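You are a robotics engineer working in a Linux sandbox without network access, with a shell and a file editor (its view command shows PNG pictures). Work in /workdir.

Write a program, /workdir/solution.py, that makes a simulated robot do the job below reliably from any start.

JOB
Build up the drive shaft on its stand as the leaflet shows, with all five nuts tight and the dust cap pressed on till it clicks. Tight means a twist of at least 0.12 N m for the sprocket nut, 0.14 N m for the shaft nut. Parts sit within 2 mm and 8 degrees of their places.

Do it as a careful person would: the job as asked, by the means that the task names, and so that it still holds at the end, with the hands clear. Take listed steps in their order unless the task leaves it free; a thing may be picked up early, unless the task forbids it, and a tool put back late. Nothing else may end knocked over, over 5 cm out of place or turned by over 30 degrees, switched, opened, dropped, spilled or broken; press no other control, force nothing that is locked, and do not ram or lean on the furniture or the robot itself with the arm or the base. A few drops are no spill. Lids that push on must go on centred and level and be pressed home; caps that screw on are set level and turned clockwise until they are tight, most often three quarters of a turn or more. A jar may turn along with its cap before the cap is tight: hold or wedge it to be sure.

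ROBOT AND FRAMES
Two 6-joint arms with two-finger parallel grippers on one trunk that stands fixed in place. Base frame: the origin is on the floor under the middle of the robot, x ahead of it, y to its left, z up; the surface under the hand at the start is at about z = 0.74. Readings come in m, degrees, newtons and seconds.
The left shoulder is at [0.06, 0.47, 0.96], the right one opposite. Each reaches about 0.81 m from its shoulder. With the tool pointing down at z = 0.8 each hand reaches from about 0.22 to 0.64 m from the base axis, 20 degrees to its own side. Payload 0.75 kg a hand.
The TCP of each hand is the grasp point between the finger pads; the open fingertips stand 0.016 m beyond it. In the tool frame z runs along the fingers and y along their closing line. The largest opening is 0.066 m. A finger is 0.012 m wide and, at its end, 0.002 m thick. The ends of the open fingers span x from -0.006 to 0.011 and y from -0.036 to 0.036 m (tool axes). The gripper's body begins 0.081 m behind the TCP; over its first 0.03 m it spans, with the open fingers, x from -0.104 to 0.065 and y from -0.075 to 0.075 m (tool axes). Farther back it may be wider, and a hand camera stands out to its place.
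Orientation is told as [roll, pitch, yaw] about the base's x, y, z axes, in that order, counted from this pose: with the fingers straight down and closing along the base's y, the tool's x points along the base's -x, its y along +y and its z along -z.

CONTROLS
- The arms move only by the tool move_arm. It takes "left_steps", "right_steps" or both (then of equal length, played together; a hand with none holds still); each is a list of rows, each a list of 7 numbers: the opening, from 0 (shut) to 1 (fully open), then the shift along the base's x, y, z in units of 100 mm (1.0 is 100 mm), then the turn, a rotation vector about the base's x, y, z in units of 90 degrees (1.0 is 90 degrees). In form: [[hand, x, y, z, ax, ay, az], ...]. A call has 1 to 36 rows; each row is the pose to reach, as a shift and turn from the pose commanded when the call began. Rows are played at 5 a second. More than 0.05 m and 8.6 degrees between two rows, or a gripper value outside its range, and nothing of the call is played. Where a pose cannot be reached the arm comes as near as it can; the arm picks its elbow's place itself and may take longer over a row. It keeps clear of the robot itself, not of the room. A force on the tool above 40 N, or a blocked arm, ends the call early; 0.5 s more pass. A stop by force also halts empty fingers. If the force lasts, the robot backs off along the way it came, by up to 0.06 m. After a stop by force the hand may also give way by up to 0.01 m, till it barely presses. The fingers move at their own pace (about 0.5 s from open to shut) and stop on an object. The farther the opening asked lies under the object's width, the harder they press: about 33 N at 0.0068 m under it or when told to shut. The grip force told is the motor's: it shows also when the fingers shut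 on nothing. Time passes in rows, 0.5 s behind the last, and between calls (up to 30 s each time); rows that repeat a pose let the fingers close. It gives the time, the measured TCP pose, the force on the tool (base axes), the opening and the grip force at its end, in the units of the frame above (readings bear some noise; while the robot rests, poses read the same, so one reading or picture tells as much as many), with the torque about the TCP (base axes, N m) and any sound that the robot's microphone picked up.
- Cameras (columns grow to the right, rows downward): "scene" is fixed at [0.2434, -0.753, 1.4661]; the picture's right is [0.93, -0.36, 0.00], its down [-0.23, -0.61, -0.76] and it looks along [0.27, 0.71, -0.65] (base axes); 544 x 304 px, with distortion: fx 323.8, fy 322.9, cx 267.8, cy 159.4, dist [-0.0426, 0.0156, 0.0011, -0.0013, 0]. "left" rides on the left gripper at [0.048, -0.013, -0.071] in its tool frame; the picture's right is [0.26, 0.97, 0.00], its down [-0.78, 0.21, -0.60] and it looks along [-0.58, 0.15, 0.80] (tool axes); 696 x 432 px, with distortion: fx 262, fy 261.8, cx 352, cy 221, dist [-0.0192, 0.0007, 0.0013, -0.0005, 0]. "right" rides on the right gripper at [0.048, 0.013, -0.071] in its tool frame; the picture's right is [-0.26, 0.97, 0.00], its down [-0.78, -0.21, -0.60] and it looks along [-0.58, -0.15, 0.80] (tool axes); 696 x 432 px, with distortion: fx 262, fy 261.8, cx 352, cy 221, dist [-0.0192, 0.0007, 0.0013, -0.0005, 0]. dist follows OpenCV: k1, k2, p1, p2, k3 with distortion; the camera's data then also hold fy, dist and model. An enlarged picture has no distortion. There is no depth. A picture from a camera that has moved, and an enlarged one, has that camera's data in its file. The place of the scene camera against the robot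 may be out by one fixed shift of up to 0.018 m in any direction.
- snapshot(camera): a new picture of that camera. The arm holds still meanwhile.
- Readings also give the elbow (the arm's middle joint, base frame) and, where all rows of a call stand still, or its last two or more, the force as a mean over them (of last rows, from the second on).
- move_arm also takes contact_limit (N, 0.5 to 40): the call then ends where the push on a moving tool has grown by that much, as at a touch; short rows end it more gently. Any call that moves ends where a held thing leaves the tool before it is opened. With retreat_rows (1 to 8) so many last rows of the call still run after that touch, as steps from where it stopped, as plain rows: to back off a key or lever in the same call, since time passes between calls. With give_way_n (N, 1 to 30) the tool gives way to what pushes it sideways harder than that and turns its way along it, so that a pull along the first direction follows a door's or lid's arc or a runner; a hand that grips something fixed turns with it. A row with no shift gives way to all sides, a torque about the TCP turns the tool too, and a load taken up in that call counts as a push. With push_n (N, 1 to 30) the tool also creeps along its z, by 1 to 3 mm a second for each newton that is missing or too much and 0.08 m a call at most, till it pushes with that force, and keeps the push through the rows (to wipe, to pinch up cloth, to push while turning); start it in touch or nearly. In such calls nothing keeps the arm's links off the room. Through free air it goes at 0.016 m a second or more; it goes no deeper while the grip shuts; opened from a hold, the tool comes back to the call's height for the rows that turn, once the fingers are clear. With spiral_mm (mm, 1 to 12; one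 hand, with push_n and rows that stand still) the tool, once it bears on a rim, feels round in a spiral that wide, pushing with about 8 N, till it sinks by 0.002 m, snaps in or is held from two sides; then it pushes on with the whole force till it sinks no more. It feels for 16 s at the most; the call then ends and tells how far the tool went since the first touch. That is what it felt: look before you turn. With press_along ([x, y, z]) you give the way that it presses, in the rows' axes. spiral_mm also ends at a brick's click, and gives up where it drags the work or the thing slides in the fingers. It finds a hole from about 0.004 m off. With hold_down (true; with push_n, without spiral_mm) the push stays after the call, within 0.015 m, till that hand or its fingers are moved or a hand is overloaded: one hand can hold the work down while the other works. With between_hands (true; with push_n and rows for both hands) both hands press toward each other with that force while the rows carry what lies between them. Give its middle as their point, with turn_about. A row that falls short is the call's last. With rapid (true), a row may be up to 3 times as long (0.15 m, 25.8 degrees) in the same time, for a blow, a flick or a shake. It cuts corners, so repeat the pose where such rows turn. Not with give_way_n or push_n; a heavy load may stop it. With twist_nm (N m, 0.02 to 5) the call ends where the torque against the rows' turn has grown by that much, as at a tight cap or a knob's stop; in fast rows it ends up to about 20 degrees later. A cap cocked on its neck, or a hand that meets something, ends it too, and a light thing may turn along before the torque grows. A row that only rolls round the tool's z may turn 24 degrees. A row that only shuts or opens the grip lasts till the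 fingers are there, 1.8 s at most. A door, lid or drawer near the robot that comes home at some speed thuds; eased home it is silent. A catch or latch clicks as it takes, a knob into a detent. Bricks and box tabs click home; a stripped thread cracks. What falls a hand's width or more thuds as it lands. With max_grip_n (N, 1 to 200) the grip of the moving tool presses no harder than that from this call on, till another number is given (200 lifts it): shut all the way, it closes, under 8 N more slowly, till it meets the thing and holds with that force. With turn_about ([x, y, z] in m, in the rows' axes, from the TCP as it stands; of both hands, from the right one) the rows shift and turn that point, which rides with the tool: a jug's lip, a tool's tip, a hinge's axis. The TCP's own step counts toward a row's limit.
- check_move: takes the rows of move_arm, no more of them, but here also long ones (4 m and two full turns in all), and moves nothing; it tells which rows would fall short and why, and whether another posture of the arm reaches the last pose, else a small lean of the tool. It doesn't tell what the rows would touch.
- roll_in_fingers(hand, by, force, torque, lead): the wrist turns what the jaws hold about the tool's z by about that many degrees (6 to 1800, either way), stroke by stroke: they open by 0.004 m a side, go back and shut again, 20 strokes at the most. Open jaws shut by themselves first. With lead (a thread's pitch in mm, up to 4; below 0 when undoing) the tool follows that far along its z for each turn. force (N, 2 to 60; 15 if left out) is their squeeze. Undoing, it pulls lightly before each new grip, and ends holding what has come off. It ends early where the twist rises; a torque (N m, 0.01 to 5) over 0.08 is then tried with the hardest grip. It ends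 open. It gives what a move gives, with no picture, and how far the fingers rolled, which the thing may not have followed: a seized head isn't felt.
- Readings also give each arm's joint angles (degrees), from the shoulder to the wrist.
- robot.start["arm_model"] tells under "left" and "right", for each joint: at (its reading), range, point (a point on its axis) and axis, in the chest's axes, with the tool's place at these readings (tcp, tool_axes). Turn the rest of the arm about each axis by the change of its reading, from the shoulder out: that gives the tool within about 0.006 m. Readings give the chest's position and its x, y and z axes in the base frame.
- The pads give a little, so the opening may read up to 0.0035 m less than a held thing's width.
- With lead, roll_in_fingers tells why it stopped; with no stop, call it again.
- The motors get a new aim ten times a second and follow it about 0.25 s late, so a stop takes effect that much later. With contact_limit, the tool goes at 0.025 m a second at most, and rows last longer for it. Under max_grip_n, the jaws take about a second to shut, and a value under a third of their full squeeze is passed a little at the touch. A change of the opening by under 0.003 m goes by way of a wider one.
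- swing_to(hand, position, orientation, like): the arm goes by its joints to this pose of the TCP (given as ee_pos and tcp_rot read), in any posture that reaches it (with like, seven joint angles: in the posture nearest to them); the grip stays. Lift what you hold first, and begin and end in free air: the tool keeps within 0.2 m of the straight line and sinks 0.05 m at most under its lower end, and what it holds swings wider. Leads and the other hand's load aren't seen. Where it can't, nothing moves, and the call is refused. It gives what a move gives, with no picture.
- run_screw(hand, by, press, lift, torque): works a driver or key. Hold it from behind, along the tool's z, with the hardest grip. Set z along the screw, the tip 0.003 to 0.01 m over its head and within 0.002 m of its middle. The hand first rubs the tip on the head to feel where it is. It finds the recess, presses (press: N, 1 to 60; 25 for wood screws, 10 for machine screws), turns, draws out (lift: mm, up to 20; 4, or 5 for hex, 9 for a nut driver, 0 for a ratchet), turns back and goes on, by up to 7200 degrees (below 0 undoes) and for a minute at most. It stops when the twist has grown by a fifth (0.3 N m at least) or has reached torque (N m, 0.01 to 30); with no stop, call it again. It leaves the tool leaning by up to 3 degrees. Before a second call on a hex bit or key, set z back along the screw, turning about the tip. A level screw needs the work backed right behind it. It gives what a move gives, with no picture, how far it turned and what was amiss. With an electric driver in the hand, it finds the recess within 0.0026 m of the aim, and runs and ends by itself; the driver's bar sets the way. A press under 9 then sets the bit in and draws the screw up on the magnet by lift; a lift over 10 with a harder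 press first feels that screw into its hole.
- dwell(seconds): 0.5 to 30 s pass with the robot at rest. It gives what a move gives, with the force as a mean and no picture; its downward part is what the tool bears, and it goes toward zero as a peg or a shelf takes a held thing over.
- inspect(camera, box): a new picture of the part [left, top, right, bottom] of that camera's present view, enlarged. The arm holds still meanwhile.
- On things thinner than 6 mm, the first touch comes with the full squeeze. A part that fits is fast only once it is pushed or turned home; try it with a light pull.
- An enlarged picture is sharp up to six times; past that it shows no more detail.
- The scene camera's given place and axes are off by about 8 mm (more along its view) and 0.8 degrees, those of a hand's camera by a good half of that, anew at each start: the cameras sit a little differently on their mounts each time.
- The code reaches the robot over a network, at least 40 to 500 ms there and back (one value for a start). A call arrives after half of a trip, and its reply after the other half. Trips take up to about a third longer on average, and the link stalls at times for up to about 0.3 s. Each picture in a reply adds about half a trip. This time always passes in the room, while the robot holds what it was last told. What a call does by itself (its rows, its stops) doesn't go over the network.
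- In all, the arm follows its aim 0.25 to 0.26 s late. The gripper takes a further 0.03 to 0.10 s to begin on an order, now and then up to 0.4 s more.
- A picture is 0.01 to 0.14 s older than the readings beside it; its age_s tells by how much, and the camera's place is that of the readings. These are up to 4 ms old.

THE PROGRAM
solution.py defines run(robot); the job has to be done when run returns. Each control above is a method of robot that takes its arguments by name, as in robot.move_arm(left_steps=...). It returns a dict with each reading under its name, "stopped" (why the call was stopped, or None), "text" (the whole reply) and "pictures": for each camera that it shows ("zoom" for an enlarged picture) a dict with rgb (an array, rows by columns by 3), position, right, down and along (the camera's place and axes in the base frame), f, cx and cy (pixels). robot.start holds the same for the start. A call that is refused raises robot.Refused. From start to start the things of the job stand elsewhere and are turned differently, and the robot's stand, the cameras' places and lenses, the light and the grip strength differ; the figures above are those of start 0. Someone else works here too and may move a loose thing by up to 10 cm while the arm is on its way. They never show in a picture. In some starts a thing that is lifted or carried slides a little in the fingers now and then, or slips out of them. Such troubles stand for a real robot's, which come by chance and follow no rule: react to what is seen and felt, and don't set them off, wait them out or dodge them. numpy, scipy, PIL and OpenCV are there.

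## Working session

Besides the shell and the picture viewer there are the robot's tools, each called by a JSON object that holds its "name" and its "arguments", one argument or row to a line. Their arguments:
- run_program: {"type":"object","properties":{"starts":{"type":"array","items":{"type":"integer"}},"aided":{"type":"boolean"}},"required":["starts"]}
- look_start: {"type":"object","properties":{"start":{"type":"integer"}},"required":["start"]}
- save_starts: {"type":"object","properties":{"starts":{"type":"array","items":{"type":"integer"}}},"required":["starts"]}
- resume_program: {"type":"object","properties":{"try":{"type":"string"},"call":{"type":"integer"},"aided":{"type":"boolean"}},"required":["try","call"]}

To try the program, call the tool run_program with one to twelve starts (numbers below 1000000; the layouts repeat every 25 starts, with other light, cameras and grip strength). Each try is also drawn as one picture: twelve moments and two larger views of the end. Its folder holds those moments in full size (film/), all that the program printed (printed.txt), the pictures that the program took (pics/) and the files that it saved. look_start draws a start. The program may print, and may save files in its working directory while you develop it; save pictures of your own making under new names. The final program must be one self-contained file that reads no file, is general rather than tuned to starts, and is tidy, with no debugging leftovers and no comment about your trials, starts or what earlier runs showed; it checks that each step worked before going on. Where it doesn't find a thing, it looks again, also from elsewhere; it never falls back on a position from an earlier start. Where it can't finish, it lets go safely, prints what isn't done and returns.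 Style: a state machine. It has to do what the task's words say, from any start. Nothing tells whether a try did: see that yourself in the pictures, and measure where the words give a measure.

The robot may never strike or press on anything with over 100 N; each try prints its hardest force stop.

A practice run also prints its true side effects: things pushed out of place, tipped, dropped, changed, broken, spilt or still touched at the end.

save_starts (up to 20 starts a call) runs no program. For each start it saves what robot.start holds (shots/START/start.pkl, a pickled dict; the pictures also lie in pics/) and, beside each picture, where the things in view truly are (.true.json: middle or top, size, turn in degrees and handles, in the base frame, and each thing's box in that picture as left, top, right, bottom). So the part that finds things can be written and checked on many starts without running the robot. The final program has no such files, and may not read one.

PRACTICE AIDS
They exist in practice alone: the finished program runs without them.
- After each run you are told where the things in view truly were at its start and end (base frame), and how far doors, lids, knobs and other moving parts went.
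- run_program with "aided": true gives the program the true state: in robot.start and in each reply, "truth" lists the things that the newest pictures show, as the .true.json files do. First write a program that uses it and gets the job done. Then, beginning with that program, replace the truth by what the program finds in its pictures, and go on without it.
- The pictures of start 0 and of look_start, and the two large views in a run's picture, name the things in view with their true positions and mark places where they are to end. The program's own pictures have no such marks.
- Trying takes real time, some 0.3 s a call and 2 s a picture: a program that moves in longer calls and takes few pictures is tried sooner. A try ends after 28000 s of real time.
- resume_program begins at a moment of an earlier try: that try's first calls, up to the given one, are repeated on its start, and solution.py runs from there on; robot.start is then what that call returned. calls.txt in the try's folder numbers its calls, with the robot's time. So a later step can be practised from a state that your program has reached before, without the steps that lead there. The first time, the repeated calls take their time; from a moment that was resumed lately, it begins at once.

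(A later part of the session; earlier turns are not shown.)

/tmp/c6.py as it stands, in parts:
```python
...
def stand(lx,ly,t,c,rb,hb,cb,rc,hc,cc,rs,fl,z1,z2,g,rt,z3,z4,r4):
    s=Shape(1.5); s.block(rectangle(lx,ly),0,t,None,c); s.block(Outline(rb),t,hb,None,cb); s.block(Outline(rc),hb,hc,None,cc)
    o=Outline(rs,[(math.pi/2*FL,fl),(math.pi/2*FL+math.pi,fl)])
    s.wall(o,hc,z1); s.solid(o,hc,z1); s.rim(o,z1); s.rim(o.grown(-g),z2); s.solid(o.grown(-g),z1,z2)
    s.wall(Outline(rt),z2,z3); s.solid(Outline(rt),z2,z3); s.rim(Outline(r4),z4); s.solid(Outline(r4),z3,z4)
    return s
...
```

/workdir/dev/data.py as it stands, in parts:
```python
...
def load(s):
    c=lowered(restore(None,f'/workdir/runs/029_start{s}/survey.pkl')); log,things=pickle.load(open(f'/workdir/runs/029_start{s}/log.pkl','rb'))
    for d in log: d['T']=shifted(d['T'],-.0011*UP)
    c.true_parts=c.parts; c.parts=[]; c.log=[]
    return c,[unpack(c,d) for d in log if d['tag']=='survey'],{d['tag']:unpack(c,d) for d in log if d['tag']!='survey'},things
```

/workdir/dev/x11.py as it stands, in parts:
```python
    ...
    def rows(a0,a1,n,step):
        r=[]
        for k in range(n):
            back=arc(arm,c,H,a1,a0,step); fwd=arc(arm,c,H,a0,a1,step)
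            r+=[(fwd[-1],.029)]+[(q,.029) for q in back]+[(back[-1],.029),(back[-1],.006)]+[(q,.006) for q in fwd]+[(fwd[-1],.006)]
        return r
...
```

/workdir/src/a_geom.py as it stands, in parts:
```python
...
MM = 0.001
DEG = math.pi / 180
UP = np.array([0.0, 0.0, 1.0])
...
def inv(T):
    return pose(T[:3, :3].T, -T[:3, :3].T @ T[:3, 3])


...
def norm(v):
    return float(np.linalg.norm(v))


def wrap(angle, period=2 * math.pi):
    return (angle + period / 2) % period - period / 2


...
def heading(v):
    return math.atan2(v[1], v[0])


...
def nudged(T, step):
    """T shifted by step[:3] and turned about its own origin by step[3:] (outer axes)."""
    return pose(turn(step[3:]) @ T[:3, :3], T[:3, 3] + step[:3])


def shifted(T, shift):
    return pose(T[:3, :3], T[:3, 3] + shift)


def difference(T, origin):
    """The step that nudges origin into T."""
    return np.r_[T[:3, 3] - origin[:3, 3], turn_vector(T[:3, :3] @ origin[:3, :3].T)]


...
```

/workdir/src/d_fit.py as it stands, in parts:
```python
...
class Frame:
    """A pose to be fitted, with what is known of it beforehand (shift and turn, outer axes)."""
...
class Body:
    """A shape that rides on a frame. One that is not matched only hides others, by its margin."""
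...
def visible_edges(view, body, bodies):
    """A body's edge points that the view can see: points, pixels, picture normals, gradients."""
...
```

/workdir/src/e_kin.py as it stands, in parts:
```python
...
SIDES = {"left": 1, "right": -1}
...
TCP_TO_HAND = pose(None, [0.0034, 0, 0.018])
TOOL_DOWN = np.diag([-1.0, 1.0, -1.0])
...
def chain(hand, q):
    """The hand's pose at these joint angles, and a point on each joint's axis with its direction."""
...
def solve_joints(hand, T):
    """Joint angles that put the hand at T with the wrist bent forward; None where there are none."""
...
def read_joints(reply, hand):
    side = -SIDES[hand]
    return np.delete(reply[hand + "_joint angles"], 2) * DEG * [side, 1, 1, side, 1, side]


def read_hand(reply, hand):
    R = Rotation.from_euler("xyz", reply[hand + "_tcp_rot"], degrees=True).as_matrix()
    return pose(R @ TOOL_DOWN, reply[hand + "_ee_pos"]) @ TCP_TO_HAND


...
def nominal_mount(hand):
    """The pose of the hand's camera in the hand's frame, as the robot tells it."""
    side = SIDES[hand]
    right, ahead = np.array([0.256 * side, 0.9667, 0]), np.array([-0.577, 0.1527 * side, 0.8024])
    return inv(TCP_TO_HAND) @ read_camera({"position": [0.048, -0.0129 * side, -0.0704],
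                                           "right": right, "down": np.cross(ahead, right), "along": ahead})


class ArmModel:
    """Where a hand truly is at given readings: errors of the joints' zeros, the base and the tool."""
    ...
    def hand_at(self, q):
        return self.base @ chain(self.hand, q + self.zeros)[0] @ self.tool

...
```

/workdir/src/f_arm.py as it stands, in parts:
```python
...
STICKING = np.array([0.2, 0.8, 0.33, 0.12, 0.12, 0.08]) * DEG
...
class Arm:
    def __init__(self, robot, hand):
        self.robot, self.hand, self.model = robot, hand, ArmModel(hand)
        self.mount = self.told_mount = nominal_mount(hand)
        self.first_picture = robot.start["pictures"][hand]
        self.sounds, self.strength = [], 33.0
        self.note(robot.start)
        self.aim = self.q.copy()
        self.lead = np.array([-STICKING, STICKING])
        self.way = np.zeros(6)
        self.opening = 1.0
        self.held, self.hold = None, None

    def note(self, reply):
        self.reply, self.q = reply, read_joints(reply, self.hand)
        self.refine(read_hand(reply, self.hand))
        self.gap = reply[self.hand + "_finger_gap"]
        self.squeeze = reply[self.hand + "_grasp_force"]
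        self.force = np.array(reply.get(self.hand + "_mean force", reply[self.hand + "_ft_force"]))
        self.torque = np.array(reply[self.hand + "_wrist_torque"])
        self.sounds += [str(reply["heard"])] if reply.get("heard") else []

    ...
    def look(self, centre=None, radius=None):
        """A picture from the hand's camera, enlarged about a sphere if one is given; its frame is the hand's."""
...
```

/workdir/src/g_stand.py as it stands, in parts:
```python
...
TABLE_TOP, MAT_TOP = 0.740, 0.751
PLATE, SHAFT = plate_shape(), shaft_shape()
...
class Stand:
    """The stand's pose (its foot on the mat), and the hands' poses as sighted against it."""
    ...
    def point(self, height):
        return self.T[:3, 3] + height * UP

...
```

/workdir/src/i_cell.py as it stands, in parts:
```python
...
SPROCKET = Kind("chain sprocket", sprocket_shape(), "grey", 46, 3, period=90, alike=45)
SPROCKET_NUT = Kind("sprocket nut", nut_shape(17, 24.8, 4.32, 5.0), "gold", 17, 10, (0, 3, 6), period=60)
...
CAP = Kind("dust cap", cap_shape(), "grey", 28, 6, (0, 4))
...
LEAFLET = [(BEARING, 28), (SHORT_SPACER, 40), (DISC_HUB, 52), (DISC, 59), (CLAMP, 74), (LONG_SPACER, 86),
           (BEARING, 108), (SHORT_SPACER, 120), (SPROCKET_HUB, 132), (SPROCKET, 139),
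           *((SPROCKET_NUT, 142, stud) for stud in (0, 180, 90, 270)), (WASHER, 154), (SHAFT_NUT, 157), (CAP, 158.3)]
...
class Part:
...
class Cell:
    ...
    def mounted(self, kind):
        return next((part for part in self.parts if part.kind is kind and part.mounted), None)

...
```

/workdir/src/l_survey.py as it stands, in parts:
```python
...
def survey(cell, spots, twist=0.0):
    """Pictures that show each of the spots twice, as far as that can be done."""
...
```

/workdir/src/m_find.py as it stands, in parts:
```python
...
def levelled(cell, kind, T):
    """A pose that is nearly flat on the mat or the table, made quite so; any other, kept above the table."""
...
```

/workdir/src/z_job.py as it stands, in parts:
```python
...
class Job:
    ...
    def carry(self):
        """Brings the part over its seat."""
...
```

```bash
cd /workdir; cat > dev/wrap.py <<'E'


# ---- dev hooks
import pickle, time, os, io, traceback, resource
np.set_printoptions(precision=1,suppress=True,linewidth=200)
U=np.array([1e3,1e3,1e3,57.3,57.3,57.3])
class Dev: n=0; t=0.0; truth=None; true_stand=None; log=None; t0=time.time(); job=None; shown=0; views=[]
def fmt(a):
    if isinstance(a,(float,np.floating)): return '%.2f'%a
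    if isinstance(a,np.ndarray): return '['+' '.join('%.1f'%x for x in a.ravel())+']'
    return str(a)
def note(*args):
    if Dev.log is None: Dev.log=open('log.txt','w')
    Dev.log.write('%d %.0fs '%(Dev.n,Dev.t)+' '.join(fmt(a) for a in args)+'\n'); Dev.log.flush()
class Spy:
    def __init__(s,robot): s.r=robot; s.start=robot.start; s.Refused=robot.Refused; s.see(robot.start)
    def see(s,r):
        Dev.t=r.get('time_s',Dev.t); t=r.get('truth')
        if t is not None: Dev.truth=t['things'] if isinstance(t,dict) else t
    def __getattr__(s,name):
        def call(**k):
            Dev.n+=1
            r=getattr(s.r,name)(**k); s.see(r)
            if r.get('heard'): note('HEARD',r['heard'])
            if r.get('stopped'): note('STOPPED',r['stopped'])
            return r
        return call
def judge(cell,kind,T):
    if not Dev.truth or Dev.true_stand is None: return ''
    c=(T@kind.middle)[:3,3]-cell.board[:3,3]+Dev.true_stand
    ts=[t for t in Dev.truth if t['name']==kind.name]
    if not ts: return 'no-truth'
    t=min(ts,key=lambda t:norm(np.array(t['centre'])-c)); tilt=math.acos(min(1,abs(T[2,2])))/DEG
    yaw='' if not kind.period or t['tilt']>45 else ' yaw%+.0f'%(wrap(heading(T[:,0])-(t['yaw']+(90 if 'hub' in kind.name or 'nut' in kind.name else 0))*DEG,kind.period)/DEG)
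    return 'err'+fmt((c-t['centre'])*1e3)+' tilt %.0f/%d'%(tilt,t['tilt'])+yaw
def pack(v,**k):
    p={x:y for x,y in v.picture.items() if x!='rgb'}
    return dict(hand=v.arm.hand,q=v.q,T=v.frame.T,mount=v.offset,gap=v.arm.gap,pic=p,n=Dev.n,**k)
def show(tag,view,kind,T,score):
    c=Dev.job.cell
    with open('views.pkl','ab') as f: pickle.dump(pack(view,tag=tag,kind=kind.name,found=T,score=score,stand=c.stand.T,board=c.board,held=view.arm.held and c.parts.index(view.arm.held),hold=view.arm.hold,parts=[(p.kind.name,p.T,p.mounted) for p in c.parts],truth=Dev.truth),f)
    if score<0.45 and Dev.shown<40:
        Dev.shown+=1; im=view.rgb.copy(); b=Body(kind.shape,Frame(T))
        for p in visible_edges(view,b,[b])[1]: cv2.circle(im,tuple(int(round(x*16)) for x in p),14,(255,0,255),-1,cv2.LINE_AA,4)
        cv2.imwrite('o_%04d_%s.jpg'%(Dev.n,tag),im[...,::-1])
def peek(cell,arm,seat):
    if seat.kind is SPROCKET_NUT or cell.mounted(SPROCKET): return
    centre=cell.stand.point(0.16); view=arm.look(centre,0.035)
    group=[(SHAFT,cell.stand.T,True)]+[(p.kind.shape,p.T,False) for p in cell.parts if p.mounted]
    hiding=[Body(arm.held.kind.shape,Frame(arm.T@arm.hold),None,False,1.0*MM)]
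    score,moved=fit_group(view,group,hiding,centre,1.5*MM,(0,)); b=Body(SHAFT,Frame(moved@cell.stand.T))
    note('peek',score,agreement([view],b,[b]+hiding)[1],(carry(moved,centre)-centre)*1e3,heading(moved[:,0])/DEG)
    show('peek',view,seat.kind,arm.T@arm.hold,1.0)
class Pick(pickle.Pickler):
    def persistent_id(s,o):
        if isinstance(o,Spy): return ('robot',)
        if isinstance(o,Kind): return ('kind',o.name)
        if isinstance(o,type) and globals().get(o.__name__) is o: return ('class',o.__name__)
        if isinstance(o,type) and o.__name__=='Refused': return ('refused',)
        if isinstance(o,BaseException): return ('none',)
        if isinstance(o,np.ndarray) and o.ndim==3 and o.dtype==np.uint8: return ('rgb',o.shape)
def unpick(data,robot):
    class Un(pickle.Unpickler):
        def persistent_load(s,p):
            if p[0]=='kind': return next(st[0] for st in LEAFLET if st[0].name==p[1])
            return robot if p[0]=='robot' else globals()[p[1]] if p[0]=='class' else getattr(robot,'Refused',Trouble) if p[0]=='refused' else np.zeros(p[1],np.uint8) if p[0]=='rgb' else None
    return Un(io.BytesIO(data)).load()
def records(path):
    out=[]
    with open(path,'rb') as f:
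        while f.peek(1): out.append(pickle.load(f))
    return out
def enter(job,state):
    Dev.job=job
    note('==',state.__name__,job.done,'real %.0f cpu %.0f rss %d'%(time.time()-Dev.t0,time.process_time(),resource.getrusage(0).ru_maxrss//1024))
    if state.__name__ in ('plan','pick','carry','screw','align','check','mount'):
        known=job.seat and job.seat.known
        if job.seat: job.seat.known={}
        b=io.BytesIO(); Pick(b).dump(job)
        if job.seat: job.seat.known=known
        with open('states.pkl','ab') as f: pickle.dump((Dev.n,state.__name__,job.done,Dev.true_stand,b.getvalue()),f)
def blame(trouble):
    note('TROUBLE',type(trouble).__name__,trouble,'@',' '.join('%s:%d'%(f.name,f.lineno) for f in traceback.extract_tb(trouble.__traceback__)[1:]))
RESUME=None; UNTIL=None
def run(robot):
    robot=Spy(robot)
    try:
        if RESUME:
            Dev.n,name,_,Dev.true_stand,data=[r for r in records(RESUME[0]+'/states.pkl') if r[:2]==RESUME[1:]][0]
            job=unpick(data,robot); job.calibrate=getattr(job,name)
        else:
            w=[t['centre'] for t in Dev.truth or [] if 'washer' in t['name']]
            Dev.true_stand=np.array([w[0][0]+.16,w[0][1]+.17,.751]) if w else None
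            job=Job(robot)
        if UNTIL:
            plan=job.plan; job.plan=functools.wraps(plan)(lambda: None if job.done>=UNTIL else plan()); Pick.persistent_id=(lambda old: lambda s,o: ('none',) if getattr(o,'__wrapped__',None) else old(s,o))(Pick.persistent_id)
        job.run()
    except Exception:
        note('CRASH',traceback.format_exc()); print('CRASH',traceback.format_exc()[-400:])
    note('END real %.0f cpu %.0f'%(time.time()-Dev.t0,time.process_time()))
E
cat > dev/mock.py <<'E'
# runs the whole state machine on a kinematic stand-in, with the picture fits replaced by the expected answer
import sys,os,glob,pickle
for f in sorted(glob.glob('/workdir/src/[a-z]_*.py')): exec(compile(open(f).read(),f,'exec'))
exec(compile(open('/workdir/dev/wrap.py').read(),'wrap','exec'))
KINDS={s[0].name:s[0] for s in LEAFLET}
S=int(sys.argv[1]); os.makedirs(f'/tmp/mock{S}',exist_ok=True); os.chdir(f'/tmp/mock{S}')
for f in glob.glob('*'): os.remove(f)
D=pickle.load(open(f'/workdir/runs/029_start{S}/survey.pkl','rb'))
class Fake:
    class Refused(Exception): pass
    def __init__(s):
        s.start=pickle.load(open('/workdir/shots/0/start.pkl','rb')); s.q={h:read_joints(s.start,h) for h in SIDES}; s.aim={h:read_hand(s.start,h)@inv(TCP_TO_HAND) for h in SIDES}; s.gap={h:.066 for h in SIDES}; s.t=0; s.sq={h:0 for h in SIDES}
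    def reply(s,**k):
        r=dict(stopped=None,text='',time_s=s.t,**k)
        for h in SIDES:
            T=chain(h,s.q[h])[0]@inv(TCP_TO_HAND); side=-SIDES[h]
            r.update({h+'_ee_pos':T[:3,3],h+'_tcp_rot':Rotation.from_matrix(T[:3,:3]@TOOL_DOWN).as_euler('xyz',degrees=True),h+'_joint angles':np.insert(s.q[h]/DEG*[side,1,1,side,1,side],2,0),h+'_finger_gap':s.gap[h],h+'_grasp_force':s.sq[h],h+'_ft_force':[0,0,0],h+'_wrist_torque':[0,0,0]})
        return r
    def move_arm(s,rapid=False,**k):
        (h,rows),=k.items(); h=h[:-6]; o=s.aim[h]; last=np.zeros(6); assert 0<len(rows)<=36; job=Dev.job; extra={}
        for r in rows:
            assert 0<=r[0]<=1 and all(type(x) in (float,np.float64) for x in r)
            T=nudged(o,np.array(r[1:])/([10]*3+[2/math.pi]*3)); d=difference(T,s.aim[h]); assert norm(d[:3])<.05*(3 if rapid else 1) and norm(d[3:])<8.6*DEG*(3 if rapid else 1),d
            s.aim[h]=T; q=solve_joints(h,T@TCP_TO_HAND)
            if q is None: note('MOCK unreachable row')
            else:
                if np.abs(q-s.q[h]).max()>35*DEG: note('MOCK jump',(q-s.q[h])/DEG)
                s.q[h]=np.clip(s.q[h],q-STICKING,q+STICKING)
            s.t+=.2
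        s.t+=.8; gap=rows[-1][0]*.066; a=job.cell.arms[h]; H=a.model.hand_at(s.q[h])
        p=a.held or min(job.cell.parts,key=lambda p:norm(p.centre-H[:3,3]),default=None)
        s.gap[h],s.sq[h]=gap,0
        if p and (a.held or norm(p.centre-H[:3,3])<.025) and gap<p.kind.width:
            s.gap[h],s.sq[h]=p.kind.width-.001,30
            if p.kind in THREADS and p.mounted and p.T[2,3]<job.seat.final+1e-5:
                s.tight=getattr(s,'tight',0)+1; s.gap[h]+=.002*(s.tight%4==0)
            if p.kind is CAP and (H@a.hold)[2,3]<job.seat.final-.002: extra['heard']='snap'
        return s.reply(**extra)
    def picture(s,h):
        T=chain(h,s.q[h])[0]@nominal_mount(h); s.t+=.3
        return dict(s.start['pictures'][h],position=T[:3,3],right=T[:3,0],down=T[:3,1],along=T[:3,2])
    def snapshot(s,camera): return dict(pictures={camera:s.picture(camera)})
    def inspect(s,camera,box): return dict(pictures={'zoom':s.picture(camera)})
def sight(self,view,doubt,guess=None):
    self.T=shifted(D['stand'],(MAT_TOP-D['stand'][2,3])*UP); view.arm.model=ArmModel(view.arm.hand,D['arms'][view.arm.hand][1]); return True
Stand.sight=sight
def find_parts(c,views,spots,fallen=False):
    if not c.parts: c.parts=[Part(KINDS[n],levelled(c,KINDS[n],shifted(T,-.0011*UP))) for n,T in pickle.load(open(f'/workdir/dev/found{S}.pkl','rb'))]
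    else: c.parts+=[Part(p.kind,p.T) for p in c.doubted[-1:]]
real_fit=fit
def fit(views,bodies,reaches,ties=()): real_fit(views,bodies,reaches[:0])
def agreement(views,body,bodies,tolerance=0): return .7,100
_fs=fit_shape
def fit_shape(kind,T,*a): _fs(kind,T,*a); return T,.7
def fit_group(view,group,*a): return .7,np.eye(4)
if len(sys.argv)>2: exec(sys.argv[2])
run(Fake())
E
OMP_NUM_THREADS=1 timeout 500 python3 dev/mock.py 25; grep -v ' == \| lower \| step \| spin \| settled \| down \| closed \| hold \| seen \| peek \| top \| wheel \| mounted \| carry ' /tmp/mock25/log.txt | tail -70 | cut -c1-220
```

```text
The drive shaft is built up, its five nuts are tight and the dust cap has clicked home.
389 768s MOCK jump [-5.5 -0.8 0.4 25.0 -0.3 -42.4]
389 768s MOCK jump [5.5 0.8 -0.4 -25.0 0.3 42.4]
389 768s MOCK jump [-5.5 -0.8 0.4 25.1 -0.3 -42.4]
389 768s MOCK jump [5.5 0.8 -0.4 -25.1 0.3 42.4]
390 776s MOCK jump [-5.5 -0.8 0.4 25.1 -0.3 -42.5]
390 776s MOCK jump [5.5 0.8 -0.4 -25.1 0.3 42.5]
390 776s MOCK jump [-5.5 -0.8 0.4 25.1 -0.3 -42.5]
390 776s MOCK jump [5.5 0.8 -0.4 -25.1 0.3 42.5]
391 784s MOCK jump [-5.5 -0.8 0.4 25.2 -0.3 -42.6]
391 784s MOCK jump [5.5 0.8 -0.4 -25.2 0.3 42.6]
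391 784s MOCK jump [-5.5 -0.8 0.4 25.2 -0.3 -42.6]
391 784s MOCK jump [5.5 0.8 -0.4 -25.2 0.3 42.6]
392 792s MOCK jump [-5.5 -0.8 0.4 25.2 -0.3 -42.6]
392 792s MOCK jump [5.5 0.8 -0.4 -25.2 0.3 42.7]
394 798s round None 6.00 3.02 3.02
395 798s MOCK jump [-5.5 -0.8 0.4 25.3 -0.3 -42.7]
395 798s MOCK jump [5.5 0.8 -0.4 -25.3 0.3 42.7]
395 798s MOCK jump [-5.5 -0.8 0.4 25.3 -0.3 -42.7]
395 798s MOCK jump [5.5 0.8 -0.4 -25.3 0.3 42.8]
396 806s MOCK jump [-5.5 -0.8 0.4 25.3 -0.3 -42.8]
396 806s MOCK jump [5.5 0.8 -0.4 -25.3 0.3 42.8]
396 806s MOCK jump [-5.5 -0.8 0.4 25.3 -0.3 -42.8]
396 806s MOCK jump [5.5 0.8 -0.4 -25.3 0.3 42.8]
397 814s MOCK jump [-5.5 -0.8 0.4 25.3 -0.3 -42.8]
397 814s MOCK jump [5.5 0.8 -0.4 -25.3 0.3 42.8]
397 814s MOCK jump [-5.5 -0.8 0.4 25.3 -0.3 -42.8]
397 814s MOCK jump [5.5 0.8 -0.4 -25.3 0.3 42.8]
398 822s MOCK jump [-5.5 -0.8 0.4 25.3 -0.3 -42.8]
398 822s MOCK jump [5.5 0.8 -0.4 -25.3 0.3 42.8]
400 828s round None 3.02 0.68 0.68
401 828s MOCK jump [-5.5 -0.8 0.4 25.3 -0.3 -42.8]
401 831s grip -0.00 16.00 30 0
410 842s MOCK jump [-5.5 -0.8 0.4 25.3 -0.3 -42.8]
410 845s grip 0.00 16.00 30 0
419 856s MOCK jump [-5.5 -0.8 0.4 25.3 -0.3 -42.8]
419 859s grip 0.00 16.00 30 0
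425 866s round wedged 0.68 0.00 0.00
426 868s plan sprocket nut 1.65 right 30.00 [288.6 -251.2 752.4] None
439 893s pressed [0.0 -0.0 -6.0 0.0 -0.0 -0.0] [0.0 0.0 0.0]
440 895s turned [0.0 0.0 0.0 0.0 -0.0 -0.0] [0.0 0.0 0.0] [0.0 0.0 0.0]
444 899s wrench right 30.00 60.00 0.00 12.01
459 956s round None 6.00 3.05 3.05
468 997s round None 3.05 0.72 0.72
469 1000s grip -0.00 16.00 30 0
474 1007s grip 0.00 16.00 30 0
479 1015s grip 0.00 16.00 30 0
484 1023s grip 0.00 16.00 30 0
489 1031s grip 0.00 16.00 30 0
494 1039s grip 0.00 18.00 30 0
500 1045s round wedged 0.72 0.00 0.00
501 1048s plan shaft washer 0.84 left 45.00 [350.2 -155.9 760.5] None
516 1075s plan shaft nut 0.62 left 30.00 [392.8 89.2 755.8] None
528 1093s pressed [0.1 0.1 -6.0 -0.0 -0.0 0.0] [0.0 0.0 0.0]
529 1095s turned [0.0 -0.0 0.0 -0.0 -0.0 0.0] [0.0 0.0 0.0] [0.0 0.0 0.0]
533 1100s wrench left 30.00 60.00 0.00 14.01
548 1156s round None 6.00 3.04 3.04
557 1197s round None 3.04 0.71 0.71
558 1200s grip -0.00 18.00 30 0
563 1208s grip 0.00 18.00 30 0
568 1216s grip 0.00 18.00 30 0
573 1223s grip 0.00 18.00 30 0
578 1231s grip 0.00 18.00 30 0
584 1238s round wedged 0.71 0.00 0.00
585 1240s plan dust cap 0.88 left 30.00 [282.1 206.1 751.0] None
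589 1248s HEARD snap
590 1250s HEARD snap
597 1262s HEARD snap
597 1262s push 6 [-4.6 4.6 -15.0 1.7 1.7 -0.0] [0.0 0.0 0.0] ['snap']
598 1264s HEARD snap
602 1271s END real 50 cpu 50
```

```bash
cd /workdir; grep ' == ' /tmp/mock25/log.txt | tail -1; (for s in 26 27 29 30 31; do OMP_NUM_THREADS=1 timeout 250 python3 dev/mock.py $s; done > /tmp/mA.txt 2>&1 &) ; for s in 32 33 34 35; do OMP_NUM_THREADS=1 timeout 130 python3 dev/mock.py $s; done > /tmp/mB.txt 2>&1; cat /tmp/mA.txt /tmp/mB.txt | cut -c1-300; grep -H 'TROUBLE\|CRASH\|END\|unreach' /tmp/mock*/log.txt | cut -c1-230 | head -50
```

```text
601 1267s == finish 17 real 49 cpu 50 rss 114
The drive shaft is built up, its five nuts are tight and the dust cap has clicked home.
The drive shaft is built up, its five nuts are tight and the dust cap has clicked home.
The drive shaft is built up, its five nuts are tight and the dust cap has clicked home.
The drive shaft is built up, its five nuts are tight and the dust cap has clicked home.
The drive shaft is built up, its five nuts are tight and the dust cap has clicked home.
The drive shaft is built up, its five nuts are tight and the dust cap has clicked home.
The drive shaft is built up, its five nuts are tight and the dust cap has clicked home.
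/tmp/mock25/log.txt:602 1271s END real 50 cpu 50
/tmp/mock26/log.txt:597 1218s END real 87 cpu 83
/tmp/mock27/log.txt:595 1266s END real 46 cpu 46
/tmp/mock29/log.txt:597 1252s END real 61 cpu 61
/tmp/mock32/log.txt:605 1246s END real 46 cpu 43
/tmp/mock33/log.txt:625 1263s END real 58 cpu 58
/tmp/mock34/log.txt:599 1253s END real 48 cpu 48
/tmp/mock35/log.txt:596 1242s END real 50 cpu 50
```

{"name": "run_program", "arguments": {
  "starts": [50,51,52,53,54,55,56,57,58,59],
  "aided": true
}}

```text
start 50: the program ran to its end; ended at 1210 s after 733 calls; force stops 0; side effects: none; picture: runs/030_start50/film.png
truly, at the start (base frame, m): ball bearing middle [0.277, 0.015, 0.752], turned 47.0 degrees; short spacer middle [0.377, 0.263, 0.757], turned -17.0 degrees; red disc hub middle [0.377, -0.018, 0.762], turned 9.0 degrees; brake disc middle [0.543, 0.387, 0.756], turned 122.0 degrees; clamp plate middle [0.635, 0.153, 0.755], turned -107.0 degrees; long spacer middle [0.393, 0.385, 0.756], turned 50.0 degrees; ball bearing middle [0.285, 0.303, 0.755], turned -113.0 degrees; short spacer middle [0.434, 0.325, 0.757], turned 99.0 degrees; blue sprocket hub middle [0.55, -0.144, 0.762], turned -71.0 degrees; chain sprocket middle [0.629, -0.291, 0.758], turned 164.0 degrees; shaft washer middle [0.34, -0.159, 0.76], turned -99.0 degrees; sprocket nut middle [0.277, -0.254, 0.752], turned -132.0 degrees; sprocket nut middle [0.295, 0.082, 0.763], turned 171.0 degrees; sprocket nut middle [0.507, -0.248, 0.763], turned 159.0 degrees; sprocket nut middle [0.413, -0.396, 0.752], turned -13.0 degrees; shaft nut middle [0.386, 0.086, 0.756], turned 10.0 degrees
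truly, at the end (base frame, m): ball bearing middle [0.5, 0.01, 0.785], turned 121.0 degrees; short spacer middle [0.501, 0.011, 0.877], turned 19.0 degrees; red disc hub middle [0.501, 0.011, 0.814], turned 90.0 degrees; brake disc middle [0.501, 0.011, 0.817], turned 0.0 degrees; clamp plate middle [0.501, 0.011, 0.831], turned -167.0 degrees; long spacer middle [0.501, 0.011, 0.848], turned -104.0 degrees; ball bearing middle [0.501, 0.011, 0.865], turned 24.0 degrees; short spacer middle [0.501, 0.01, 0.797], turned 113.0 degrees; blue sprocket hub middle [0.501, 0.011, 0.894], turned -94.0 degrees; chain sprocket middle [0.501, 0.011, 0.897], turned -94.0 degrees; shaft washer middle [0.341, -0.159, 0.76], turned -99.0 degrees; sprocket nut middle [0.277, -0.254, 0.752], turned -132.0 degrees; sprocket nut middle [0.463, 0.013, 0.905], turned -149.0 degrees; sprocket nut middle [0.539, 0.008, 0.905], turned 157.0 degrees; sprocket nut middle [0.374, 0.003, 0.759], turned 19.0 degrees; shaft nut middle [0.387, 0.086, 0.756], turned 10.0 degrees
Stopped, as the sprocket nut is not seen on its seat. Not done: sprocket nut, sprocket nut, sprocket nut, shaft washer, shaft nut, dust cap.

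start 51: the program ran to its end; ended at 1224 s after 694 calls; force stops 1, the hardest at 42 N; side effects: none; picture: runs/030_start51/film.png
truly, at the start (base frame, m): ball bearing middle [0.644, 0.163, 0.752], turned 20.0 degrees; short spacer middle [0.638, 0.247, 0.752], turned -53.0 degrees; red disc hub middle [0.545, 0.261, 0.762], turned -66.0 degrees; brake disc middle [0.584, 0.44, 0.758], turned 42.0 degrees; clamp plate middle [0.283, 0.149, 0.754], turned -166.0 degrees; long spacer middle [0.319, 0.237, 0.762], turned 161.0 degrees; ball bearing middle [0.338, 0.345, 0.757], turned -149.0 degrees; short spacer middle [0.446, 0.25, 0.757], turned 123.0 degrees; blue sprocket hub middle [0.607, -0.052, 0.762], turned 102.0 degrees; chain sprocket middle [0.591, -0.239, 0.758], turned 54.0 degrees; shaft washer middle [0.34, -0.059, 0.76], turned -99.0 degrees; sprocket nut middle [0.641, 0.06, 0.752], turned 99.0 degrees; sprocket nut middle [0.379, 0.11, 0.763], turned -96.0 degrees; sprocket nut middle [0.447, -0.129, 0.763], turned -73.0 degrees; sprocket nut middle [0.389, 0.012, 0.763], turned 102.0 degrees; shaft nut middle [0.283, -0.149, 0.751], turned 35.0 degrees
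truly, at the end (base frame, m): ball bearing middle [0.5, 0.111, 0.785], turned 57.0 degrees; short spacer middle [0.5, 0.111, 0.877], turned -174.0 degrees; red disc hub middle [0.5, 0.111, 0.814], turned -91.0 degrees; brake disc middle [0.5, 0.112, 0.817], turned -91.0 degrees; clamp plate middle [0.5, 0.111, 0.831], turned 2.0 degrees; long spacer middle [0.5, 0.111, 0.848], turned 18.0 degrees; ball bearing middle [0.5, 0.111, 0.865], turned 124.0 degrees; short spacer middle [0.5, 0.111, 0.797], turned 82.0 degrees; blue sprocket hub middle [0.5, 0.111, 0.894], turned 92.0 degrees; chain sprocket middle [0.5, 0.111, 0.897], turned 1.0 degrees; shaft washer middle [0.34, -0.059, 0.76], turned -99.0 degrees; sprocket nut middle [0.538, 0.113, 0.905], turned -9.0 degrees; sprocket nut middle [0.499, 0.149, 0.905], turned -119.0 degrees; sprocket nut middle [0.501, 0.073, 0.913], turned 177.0 degrees; sprocket nut middle [0.462, 0.11, 0.905], turned 121.0 degrees; shaft nut middle [0.282, -0.149, 0.75], turned 34.0 degrees
Stopped, as no sprocket nut is to be found. Not done: sprocket nut, shaft washer, shaft nut, dust cap.

start 52: the program ran to its end; ended at 1331 s after 762 calls; force stops 0; side effects: shaft nut2 is still touched; shaft nut2 does not stay where it was left; picture: runs/030_start52/film.png
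truly, at the start (base frame, m): ball bearing middle [0.281, 0.154, 0.753], turned -143.0 degrees; short spacer middle [0.611, 0.065, 0.757], turned 124.0 degrees; red disc hub middle [0.59, 0.148, 0.762], turned 84.0 degrees; brake disc middle [0.547, 0.379, 0.757], turned 125.0 degrees; clamp plate middle [0.332, 0.284, 0.757], turned -92.0 degrees; long spacer middle [0.297, 0.343, 0.762], turned 65.0 degrees; ball bearing middle [0.374, 0.417, 0.746], turned 141.0 degrees; short spacer middle [0.268, -0.098, 0.746], turned 169.0 degrees; blue sprocket hub middle [0.44, -0.404, 0.751], turned 92.0 degrees; chain sprocket middle [0.614, -0.33, 0.758], turned -3.0 degrees; shaft washer middle [0.34, -0.159, 0.76], turned -99.0 degrees; sprocket nut middle [0.356, 0.168, 0.763], turned 82.0 degrees; sprocket nut middle [0.493, -0.302, 0.763], turned 141.0 degrees; sprocket nut middle [0.423, -0.314, 0.763], turned 128.0 degrees; sprocket nut middle [0.321, -0.327, 0.763], turned -95.0 degrees; shaft nut middle [0.592, -0.234, 0.756], turned -105.0 degrees
truly, at the end (base frame, m): ball bearing middle [0.5, 0.011, 0.785], turned 78.0 degrees; short spacer middle [0.5, 0.011, 0.797], turned 94.0 degrees; red disc hub middle [0.5, 0.011, 0.814], turned 90.0 degrees; brake disc middle [0.5, 0.011, 0.817], turned 0.0 degrees; clamp plate middle [0.5, 0.011, 0.831], turned 6.0 degrees; long spacer middle [0.5, 0.011, 0.848], turned 115.0 degrees; ball bearing middle [0.5, 0.011, 0.865], turned 173.0 degrees; short spacer middle [0.5, 0.011, 0.877], turned 54.0 degrees; blue sprocket hub middle [0.5, 0.011, 0.894], turned 88.0 degrees; chain sprocket middle [0.5, 0.011, 0.897], turned -2.0 degrees; shaft washer middle [0.34, -0.159, 0.76], turned -99.0 degrees; sprocket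 nut middle [0.538, 0.01, 0.905], turned 70.0 degrees; sprocket nut middle [0.462, 0.012, 0.905], turned 82.0 degrees; sprocket nut middle [0.367, -0.001, 0.807], turned 134.0 degrees; sprocket nut middle [0.501, 0.049, 0.909], turned -126.0 degrees; shaft nut middle [0.592, -0.234, 0.756], turned -105.0 degrees
The right arm could not be cleared: the sprocket nut has shifted in the fingers.
Stopped, as the sprocket nut is not seen in the fingers. Not done: sprocket nut, sprocket nut, shaft washer, shaft nut, dust cap.

start 53: the program ran to its end; ended at 553 s after 313 calls; force stops 0; side effects: none; picture: runs/030_start53/film.png
truly, at the start (base frame, m): ball bearing middle [0.34, 0.106, 0.757], turned -123.0 degrees; short spacer middle [0.267, 0.177, 0.746], turned -111.0 degrees; red disc hub middle [0.424, 0.114, 0.762], turned 92.0 degrees; brake disc middle [0.564, 0.19, 0.758], turned -26.0 degrees; clamp plate middle [0.637, 0.013, 0.754], turned 74.0 degrees; long spacer middle [0.276, 0.066, 0.751], turned -83.0 degrees; ball bearing middle [0.391, 0.224, 0.757], turned 86.0 degrees; short spacer middle [0.341, 0.296, 0.757], turned -13.0 degrees; blue sprocket hub middle [0.308, -0.093, 0.762], turned 18.0 degrees; chain sprocket middle [0.571, -0.32, 0.758], turned 165.0 degrees; shaft washer middle [0.34, -0.209, 0.76], turned -99.0 degrees; sprocket nut middle [0.391, -0.421, 0.749], turned 85.0 degrees; sprocket nut middle [0.391, -0.273, 0.763], turned 64.0 degrees; sprocket nut middle [0.45, -0.354, 0.763], turned -30.0 degrees; sprocket nut middle [0.266, -0.369, 0.749], turned -2.0 degrees; shaft nut middle [0.265, -0.283, 0.745], turned 116.0 degrees
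truly, at the end (base frame, m): ball bearing middle [0.5, -0.039, 0.785], turned -140.0 degrees; short spacer middle [0.267, 0.177, 0.746], turned -111.0 degrees; red disc hub middle [0.5, -0.038, 0.814], turned 91.0 degrees; brake disc middle [0.5, -0.039, 0.817], turned -89.0 degrees; clamp plate middle [0.637, 0.013, 0.754], turned 74.0 degrees; long spacer middle [0.276, 0.066, 0.751], turned -83.0 degrees; ball bearing middle [0.391, 0.224, 0.757], turned 86.0 degrees; short spacer middle [0.5, -0.038, 0.797], turned -133.0 degrees; blue sprocket hub middle [0.308, -0.093, 0.762], turned 18.0 degrees; chain sprocket middle [0.571, -0.32, 0.758], turned 165.0 degrees; shaft washer middle [0.34, -0.209, 0.76], turned -99.0 degrees; sprocket nut middle [0.391, -0.421, 0.749], turned 85.0 degrees; sprocket nut middle [0.391, -0.273, 0.763], turned 64.0 degrees; sprocket nut middle [0.45, -0.354, 0.763], turned -30.0 degrees; sprocket nut middle [0.266, -0.369, 0.749], turned -2.0 degrees; shaft nut middle [0.265, -0.283, 0.745], turned 116.0 degrees
Stopped, as no clamp plate is to be found. Not done: clamp plate, long spacer, ball bearing, short spacer, blue sprocket hub, chain sprocket, sprocket nut, sprocket nut, sprocket nut, sprocket nut, shaft washer, shaft nut, dust cap.

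start 54: the program ran to its end; ended at 401 s after 251 calls; force stops 0; side effects: shaft clamp is still touched; picture: runs/030_start54/film.png
truly, at the start (base frame, m): ball bearing middle [0.425, 0.11, 0.757], turned 180.0 degrees; short spacer middle [0.384, -0.152, 0.757], turned -42.0 degrees; red disc hub middle [0.629, 0.172, 0.762], turned -169.0 degrees; brake disc middle [0.599, 0.306, 0.758], turned -24.0 degrees; clamp plate middle [0.635, -0.081, 0.755], turned -114.0 degrees; long spacer middle [0.413, 0.342, 0.753], turned 178.0 degrees; ball bearing middle [0.282, 0.27, 0.754], turned -94.0 degrees; short spacer middle [0.334, -0.035, 0.757], turned 72.0 degrees; blue sprocket hub middle [0.536, -0.21, 0.762], turned -172.0 degrees; chain sprocket middle [0.522, -0.373, 0.758], turned -29.0 degrees; shaft washer middle [0.34, -0.209, 0.76], turned -99.0 degrees; sprocket nut middle [0.336, -0.136, 0.763], turned 94.0 degrees; sprocket nut middle [0.488, 0.062, 0.763], turned 174.0 degrees; sprocket nut middle [0.277, -0.052, 0.752], turned 140.0 degrees; sprocket nut middle [0.275, -0.148, 0.752], turned -73.0 degrees; shaft nut middle [0.279, -0.186, 0.745], turned 117.0 degrees
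truly, at the end (base frame, m): ball bearing middle [0.483, -0.029, 0.785], turned 157.0 degrees; short spacer middle [0.384, -0.152, 0.757], turned -42.0 degrees; red disc hub middle [0.483, -0.028, 0.814], turned 103.0 degrees; brake disc middle [0.483, -0.028, 0.817], turned -77.0 degrees; clamp plate middle [0.315, 0.013, 0.801], turned 176.0 degrees; long spacer middle [0.413, 0.342, 0.753], turned 178.0 degrees; ball bearing middle [0.281, 0.27, 0.754], turned -94.0 degrees; short spacer middle [0.483, -0.028, 0.797], turned 75.0 degrees; blue sprocket hub middle [0.536, -0.21, 0.762], turned -172.0 degrees; chain sprocket middle [0.522, -0.373, 0.758], turned -29.0 degrees; shaft washer middle [0.34, -0.209, 0.76], turned -99.0 degrees; sprocket nut middle [0.336, -0.136, 0.763], turned 94.0 degrees; sprocket nut middle [0.488, 0.062, 0.763], turned 174.0 degrees; sprocket nut middle [0.277, -0.052, 0.752], turned 140.0 degrees; sprocket nut middle [0.275, -0.148, 0.752], turned -73.0 degrees; shaft nut middle [0.279, -0.186, 0.745], turned 117.0 degrees
The right arm could not be cleared: the clamp plate has slipped from the fingers.
Stopped, as the clamp plate has slipped from the fingers. Not done: clamp plate, long spacer, ball bearing, short spacer, blue sprocket hub, chain sprocket, sprocket nut, sprocket nut, sprocket nut, sprocket nut, shaft washer, shaft nut, dust cap.

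start 55: the program ran to its end; ended at 781 s after 544 calls; force stops 2, the hardest at 40 N; side effects: shaft disc is still touched; picture: runs/030_start55/film.png
truly, at the start (base frame, m): ball bearing middle [0.274, 0.183, 0.752], turned 79.0 degrees; short spacer middle [0.394, 0.369, 0.757], turned -158.0 degrees; red disc hub middle [0.638, 0.035, 0.76], turned -67.0 degrees; brake disc middle [0.562, 0.317, 0.758], turned 157.0 degrees; clamp plate middle [0.379, 0.075, 0.757], turned 26.0 degrees; long spacer middle [0.366, 0.159, 0.762], turned 150.0 degrees; ball bearing middle [0.312, 0.292, 0.757], turned -159.0 degrees; short spacer middle [0.478, 0.172, 0.757], turned 85.0 degrees; blue sprocket hub middle [0.55, -0.144, 0.762], turned -71.0 degrees; chain sprocket middle [0.599, -0.313, 0.758], turned -166.0 degrees; shaft washer middle [0.34, -0.159, 0.76], turned -99.0 degrees; sprocket nut middle [0.298, -0.022, 0.763], turned 148.0 degrees; sprocket nut middle [0.654, -0.078, 0.749], turned 174.0 degrees; sprocket nut middle [0.342, -0.373, 0.752], turned -84.0 degrees; sprocket nut middle [0.436, -0.226, 0.763], turned -178.0 degrees; shaft nut middle [0.394, -0.281, 0.756], turned -172.0 degrees
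truly, at the end (base frame, m): ball bearing middle [0.504, 0.008, 0.785], turned 148.0 degrees; short spacer middle [0.395, 0.368, 0.757], turned -158.0 degrees; red disc hub middle [0.504, 0.008, 0.814], turned -93.0 degrees; brake disc middle [0.51, 0.007, 0.869], turned 95.0 degrees; clamp plate middle [0.38, 0.074, 0.757], turned 26.0 degrees; long spacer middle [0.367, 0.158, 0.762], turned 150.0 degrees; ball bearing middle [0.313, 0.291, 0.757], turned -159.0 degrees; short spacer middle [0.504, 0.008, 0.797], turned 72.0 degrees; blue sprocket hub middle [0.551, -0.145, 0.762], turned -71.0 degrees; chain sprocket middle [0.6, -0.314, 0.758], turned -166.0 degrees; shaft washer middle [0.341, -0.16, 0.76], turned -99.0 degrees; sprocket nut middle [0.299, -0.023, 0.763], turned 148.0 degrees; sprocket nut middle [0.654, -0.078, 0.749], turned 174.0 degrees; sprocket nut middle [0.342, -0.373, 0.752], turned -84.0 degrees; sprocket nut middle [0.437, -0.227, 0.763], turned -178.0 degrees; shaft nut middle [0.395, -0.282, 0.756], turned -172.0 degrees
The left arm could not be cleared: no clear way for the left arm.
Stopped, as no clear way for the left arm. Not done: brake disc, clamp plate, long spacer, ball bearing, short spacer, blue sprocket hub, chain sprocket, sprocket nut, sprocket nut, sprocket nut, sprocket nut, shaft washer, shaft nut, dust cap.

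start 56: the program ran to its end; ended at 1563 s after 834 calls; force stops 0; side effects: none; picture: runs/030_start56/film.png
truly, at the start (base frame, m): ball bearing middle [0.372, 0.174, 0.757], turned -96.0 degrees; short spacer middle [0.31, 0.296, 0.757], turned -169.0 degrees; red disc hub middle [0.645, 0.099, 0.759], turned 119.0 degrees; brake disc middle [0.566, 0.321, 0.758], turned 178.0 degrees; clamp plate middle [0.335, -0.083, 0.757], turned -60.0 degrees; long spacer middle [0.268, 0.133, 0.751], turned 127.0 degrees; ball bearing middle [0.376, 0.349, 0.757], turned -86.0 degrees; short spacer middle [0.281, 0.181, 0.752], turned 96.0 degrees; blue sprocket hub middle [0.557, -0.175, 0.762], turned 119.0 degrees; chain sprocket middle [0.543, -0.345, 0.758], turned 8.0 degrees; shaft washer middle [0.34, -0.159, 0.76], turned -99.0 degrees; sprocket nut middle [0.366, -0.312, 0.763], turned -115.0 degrees; sprocket nut middle [0.464, -0.151, 0.763], turned -172.0 degrees; sprocket nut middle [0.393, -0.389, 0.752], turned -50.0 degrees; sprocket nut middle [0.312, -0.307, 0.763], turned -174.0 degrees; shaft nut middle [0.299, -0.003, 0.756], turned -98.0 degrees
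truly, at the end (base frame, m): ball bearing middle [0.501, 0.01, 0.865], turned -155.0 degrees; short spacer middle [0.501, 0.01, 0.877], turned -124.0 degrees; red disc hub middle [0.501, 0.01, 0.814], turned 91.0 degrees; brake disc middle [0.501, 0.01, 0.817], turned -179.0 degrees; clamp plate middle [0.501, 0.01, 0.831], turned -50.0 degrees; long spacer middle [0.501, 0.01, 0.848], turned -122.0 degrees; ball bearing middle [0.501, 0.01, 0.785], turned 49.0 degrees; short spacer middle [0.501, 0.01, 0.797], turned -92.0 degrees; blue sprocket hub middle [0.501, 0.01, 0.894], turned 86.0 degrees; chain sprocket middle [0.501, 0.01, 0.897], turned 86.0 degrees; shaft washer middle [0.501, 0.01, 0.906], turned -22.0 degrees; sprocket nut middle [0.463, 0.013, 0.905], turned -162.0 degrees; sprocket nut middle [0.539, 0.008, 0.905], turned 130.0 degrees; sprocket nut middle [0.504, 0.048, 0.905], turned 76.0 degrees; sprocket nut middle [0.498, -0.027, 0.905], turned 145.0 degrees; shaft nut middle [0.501, 0.01, 0.912], turned -176.0 degrees
The drive shaft is built up, its five nuts are tight and the dust cap has clicked home.

start 57: the program ran to its end; ended at 1533 s after 884 calls; force stops 1, the hardest at 46 N; side effects: shaft nut2 is still touched; picture: runs/030_start57/film.png
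truly, at the start (base frame, m): ball bearing middle [0.328, 0.249, 0.753], turned -162.0 degrees; short spacer middle [0.316, 0.089, 0.746], turned -57.0 degrees; red disc hub middle [0.404, 0.376, 0.762], turned -116.0 degrees; brake disc middle [0.669, 0.394, 0.758], turned -92.0 degrees; clamp plate middle [0.461, 0.278, 0.757], turned -140.0 degrees; long spacer middle [0.71, 0.238, 0.752], turned 82.0 degrees; ball bearing middle [0.572, 0.41, 0.757], turned 97.0 degrees; short spacer middle [0.398, 0.202, 0.757], turned -44.0 degrees; blue sprocket hub middle [0.6, -0.094, 0.762], turned -71.0 degrees; chain sprocket middle [0.535, -0.34, 0.754], turned -159.0 degrees; shaft washer middle [0.39, -0.109, 0.76], turned -99.0 degrees; sprocket nut middle [0.348, -0.212, 0.763], turned 8.0 degrees; sprocket nut middle [0.324, -0.092, 0.752], turned -127.0 degrees; sprocket nut middle [0.464, -0.002, 0.763], turned 166.0 degrees; sprocket nut middle [0.5, -0.039, 0.763], turned 67.0 degrees; shaft nut middle [0.349, -0.019, 0.756], turned -80.0 degrees
truly, at the end (base frame, m): ball bearing middle [0.545, 0.058, 0.865], turned -15.0 degrees; short spacer middle [0.545, 0.058, 0.877], turned 36.0 degrees; red disc hub middle [0.545, 0.058, 0.814], turned -87.0 degrees; brake disc middle [0.544, 0.058, 0.818], turned -87.0 degrees; clamp plate middle [0.545, 0.058, 0.831], turned -121.0 degrees; long spacer middle [0.545, 0.058, 0.848], turned 154.0 degrees; short spacer middle [0.545, 0.057, 0.797], turned -9.0 degrees; blue sprocket hub middle [0.545, 0.057, 0.894], turned -89.0 degrees; chain sprocket middle [0.545, 0.057, 0.898], turned -90.0 degrees; shaft washer middle [0.39, -0.109, 0.76], turned -99.0 degrees; sprocket nut middle [0.544, 0.096, 0.906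], turned -128.0 degrees; sprocket nut middle [0.583, 0.058, 0.905], turned -142.0 degrees; sprocket nut middle [0.595, 0.376, 0.827], turned -60.0 degrees; sprocket nut middle [0.507, 0.057, 0.906], turned 21.0 degrees; shaft nut middle [0.349, -0.019, 0.756], turned -80.0 degrees; dust cap middle [0.455, -0.232, 0.762], turned 122.0 degrees
The left arm could not be cleared: the sprocket nut is not seen in the fingers.
Stopped, as the sprocket nut is not seen in the fingers. Not done: sprocket nut, sprocket nut, shaft washer, shaft nut, dust cap.

start 58: the program ran to its end; ended at 785 s after 496 calls; force stops 0; side effects: none; picture: runs/030_start58/film.png
truly, at the start (base frame, m): ball bearing middle [0.322, 0.235, 0.752], turned -99.0 degrees; short spacer middle [0.42, 0.013, 0.757], turned -162.0 degrees; red disc hub middle [0.673, 0.264, 0.762], turned -174.0 degrees; brake disc middle [0.625, 0.446, 0.758], turned 112.0 degrees; clamp plate middle [0.479, 0.418, 0.757], turned 75.0 degrees; long spacer middle [0.397, 0.485, 0.756], turned 113.0 degrees; ball bearing middle [0.405, 0.398, 0.757], turned -95.0 degrees; short spacer middle [0.644, 0.148, 0.757], turned 55.0 degrees; blue sprocket hub middle [0.6, -0.044, 0.762], turned -71.0 degrees; chain sprocket middle [0.561, -0.239, 0.758], turned 110.0 degrees; shaft washer middle [0.39, -0.059, 0.76], turned -99.0 degrees; sprocket nut middle [0.572, 0.247, 0.763], turned 22.0 degrees; sprocket nut middle [0.322, 0.0, 0.752], turned -172.0 degrees; sprocket nut middle [0.417, 0.083, 0.763], turned -102.0 degrees; sprocket nut middle [0.409, -0.203, 0.763], turned -126.0 degrees; shaft nut middle [0.465, 0.151, 0.756], turned -17.0 degrees
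truly, at the end (base frame, m): ball bearing middle [0.517, 0.052, 0.785], turned 27.0 degrees; short spacer middle [0.517, 0.052, 0.797], turned -96.0 degrees; red disc hub middle [0.517, 0.052, 0.814], turned -43.0 degrees; brake disc middle [0.517, 0.052, 0.817], turned 47.0 degrees; clamp plate middle [0.517, 0.052, 0.831], turned 132.0 degrees; long spacer middle [0.517, 0.052, 0.848], turned -5.0 degrees; ball bearing middle [0.517, 0.052, 0.865], turned -18.0 degrees; short spacer middle [0.517, 0.052, 0.877], turned 72.0 degrees; blue sprocket hub middle [0.517, 0.052, 0.894], turned -41.0 degrees; chain sprocket middle [0.517, 0.053, 0.897], turned -131.0 degrees; shaft washer middle [0.39, -0.059, 0.76], turned -99.0 degrees; sprocket nut middle [0.542, 0.081, 0.911], turned -107.0 degrees; sprocket nut middle [0.322, 0.0, 0.752], turned -172.0 degrees; sprocket nut middle [0.417, 0.082, 0.763], turned -109.0 degrees; sprocket nut middle [0.409, -0.203, 0.763], turned -126.0 degrees; shaft nut middle [0.465, 0.151, 0.756], turned -17.0 degrees
Stopped, as the sprocket is not seen in its place. Not done: sprocket nut, sprocket nut, sprocket nut, sprocket nut, shaft washer, shaft nut, dust cap.

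start 59: the program ran to its end; ended at 1823 s after 884 calls; force stops 0; side effects: none; picture: runs/030_start59/film.png
truly, at the start (base frame, m): ball bearing middle [0.277, 0.164, 0.752], turned 3.0 degrees; short spacer middle [0.342, 0.175, 0.757], turned -144.0 degrees; red disc hub middle [0.459, 0.155, 0.762], turned -177.0 degrees; brake disc middle [0.589, 0.362, 0.758], turned -130.0 degrees; clamp plate middle [0.425, 0.272, 0.757], turned 41.0 degrees; long spacer middle [0.606, 0.048, 0.762], turned -78.0 degrees; ball bearing middle [0.369, 0.37, 0.757], turned -116.0 degrees; short spacer middle [0.291, 0.075, 0.757], turned 98.0 degrees; blue sprocket hub middle [0.643, -0.072, 0.76], turned -98.0 degrees; chain sprocket middle [0.626, -0.301, 0.758], turned 6.0 degrees; shaft washer middle [0.34, -0.159, 0.76], turned -99.0 degrees; sprocket nut middle [0.41, -0.383, 0.752], turned -163.0 degrees; sprocket nut middle [0.412, -0.031, 0.763], turned -158.0 degrees; sprocket nut middle [0.409, -0.275, 0.763], turned -99.0 degrees; sprocket nut middle [0.32, -0.36, 0.752], turned -145.0 degrees; shaft nut middle [0.335, -0.099, 0.756], turned -26.0 degrees
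truly, at the end (base frame, m): ball bearing middle [0.502, 0.011, 0.785], turned -176.0 degrees; short spacer middle [0.501, 0.011, 0.877], turned 144.0 degrees; red disc hub middle [0.501, 0.011, 0.814], turned 89.0 degrees; brake disc middle [0.501, 0.011, 0.817], turned 179.0 degrees; clamp plate middle [0.502, 0.011, 0.831], turned -19.0 degrees; long spacer middle [0.501, 0.011, 0.848], turned -11.0 degrees; ball bearing middle [0.501, 0.011, 0.865], turned 141.0 degrees; short spacer middle [0.501, 0.011, 0.797], turned 138.0 degrees; blue sprocket hub middle [0.502, 0.011, 0.894], turned -93.0 degrees; chain sprocket middle [0.502, 0.011, 0.897], turned -4.0 degrees; shaft washer middle [0.341, -0.159, 0.76], turned -99.0 degrees; sprocket nut middle [0.464, 0.013, 0.905], turned -41.0 degrees; sprocket nut middle [0.54, 0.009, 0.905], turned 159.0 degrees; sprocket nut middle [0.423, 0.023, 0.759], turned -157.0 degrees; sprocket nut middle [0.504, 0.049, 0.905], turned 137.0 degrees; shaft nut middle [0.336, -0.099, 0.756], turned -26.0 degrees
Stopped, as no sprocket nut is to be found. Not done: sprocket nut, shaft washer, shaft nut, dust cap.
```

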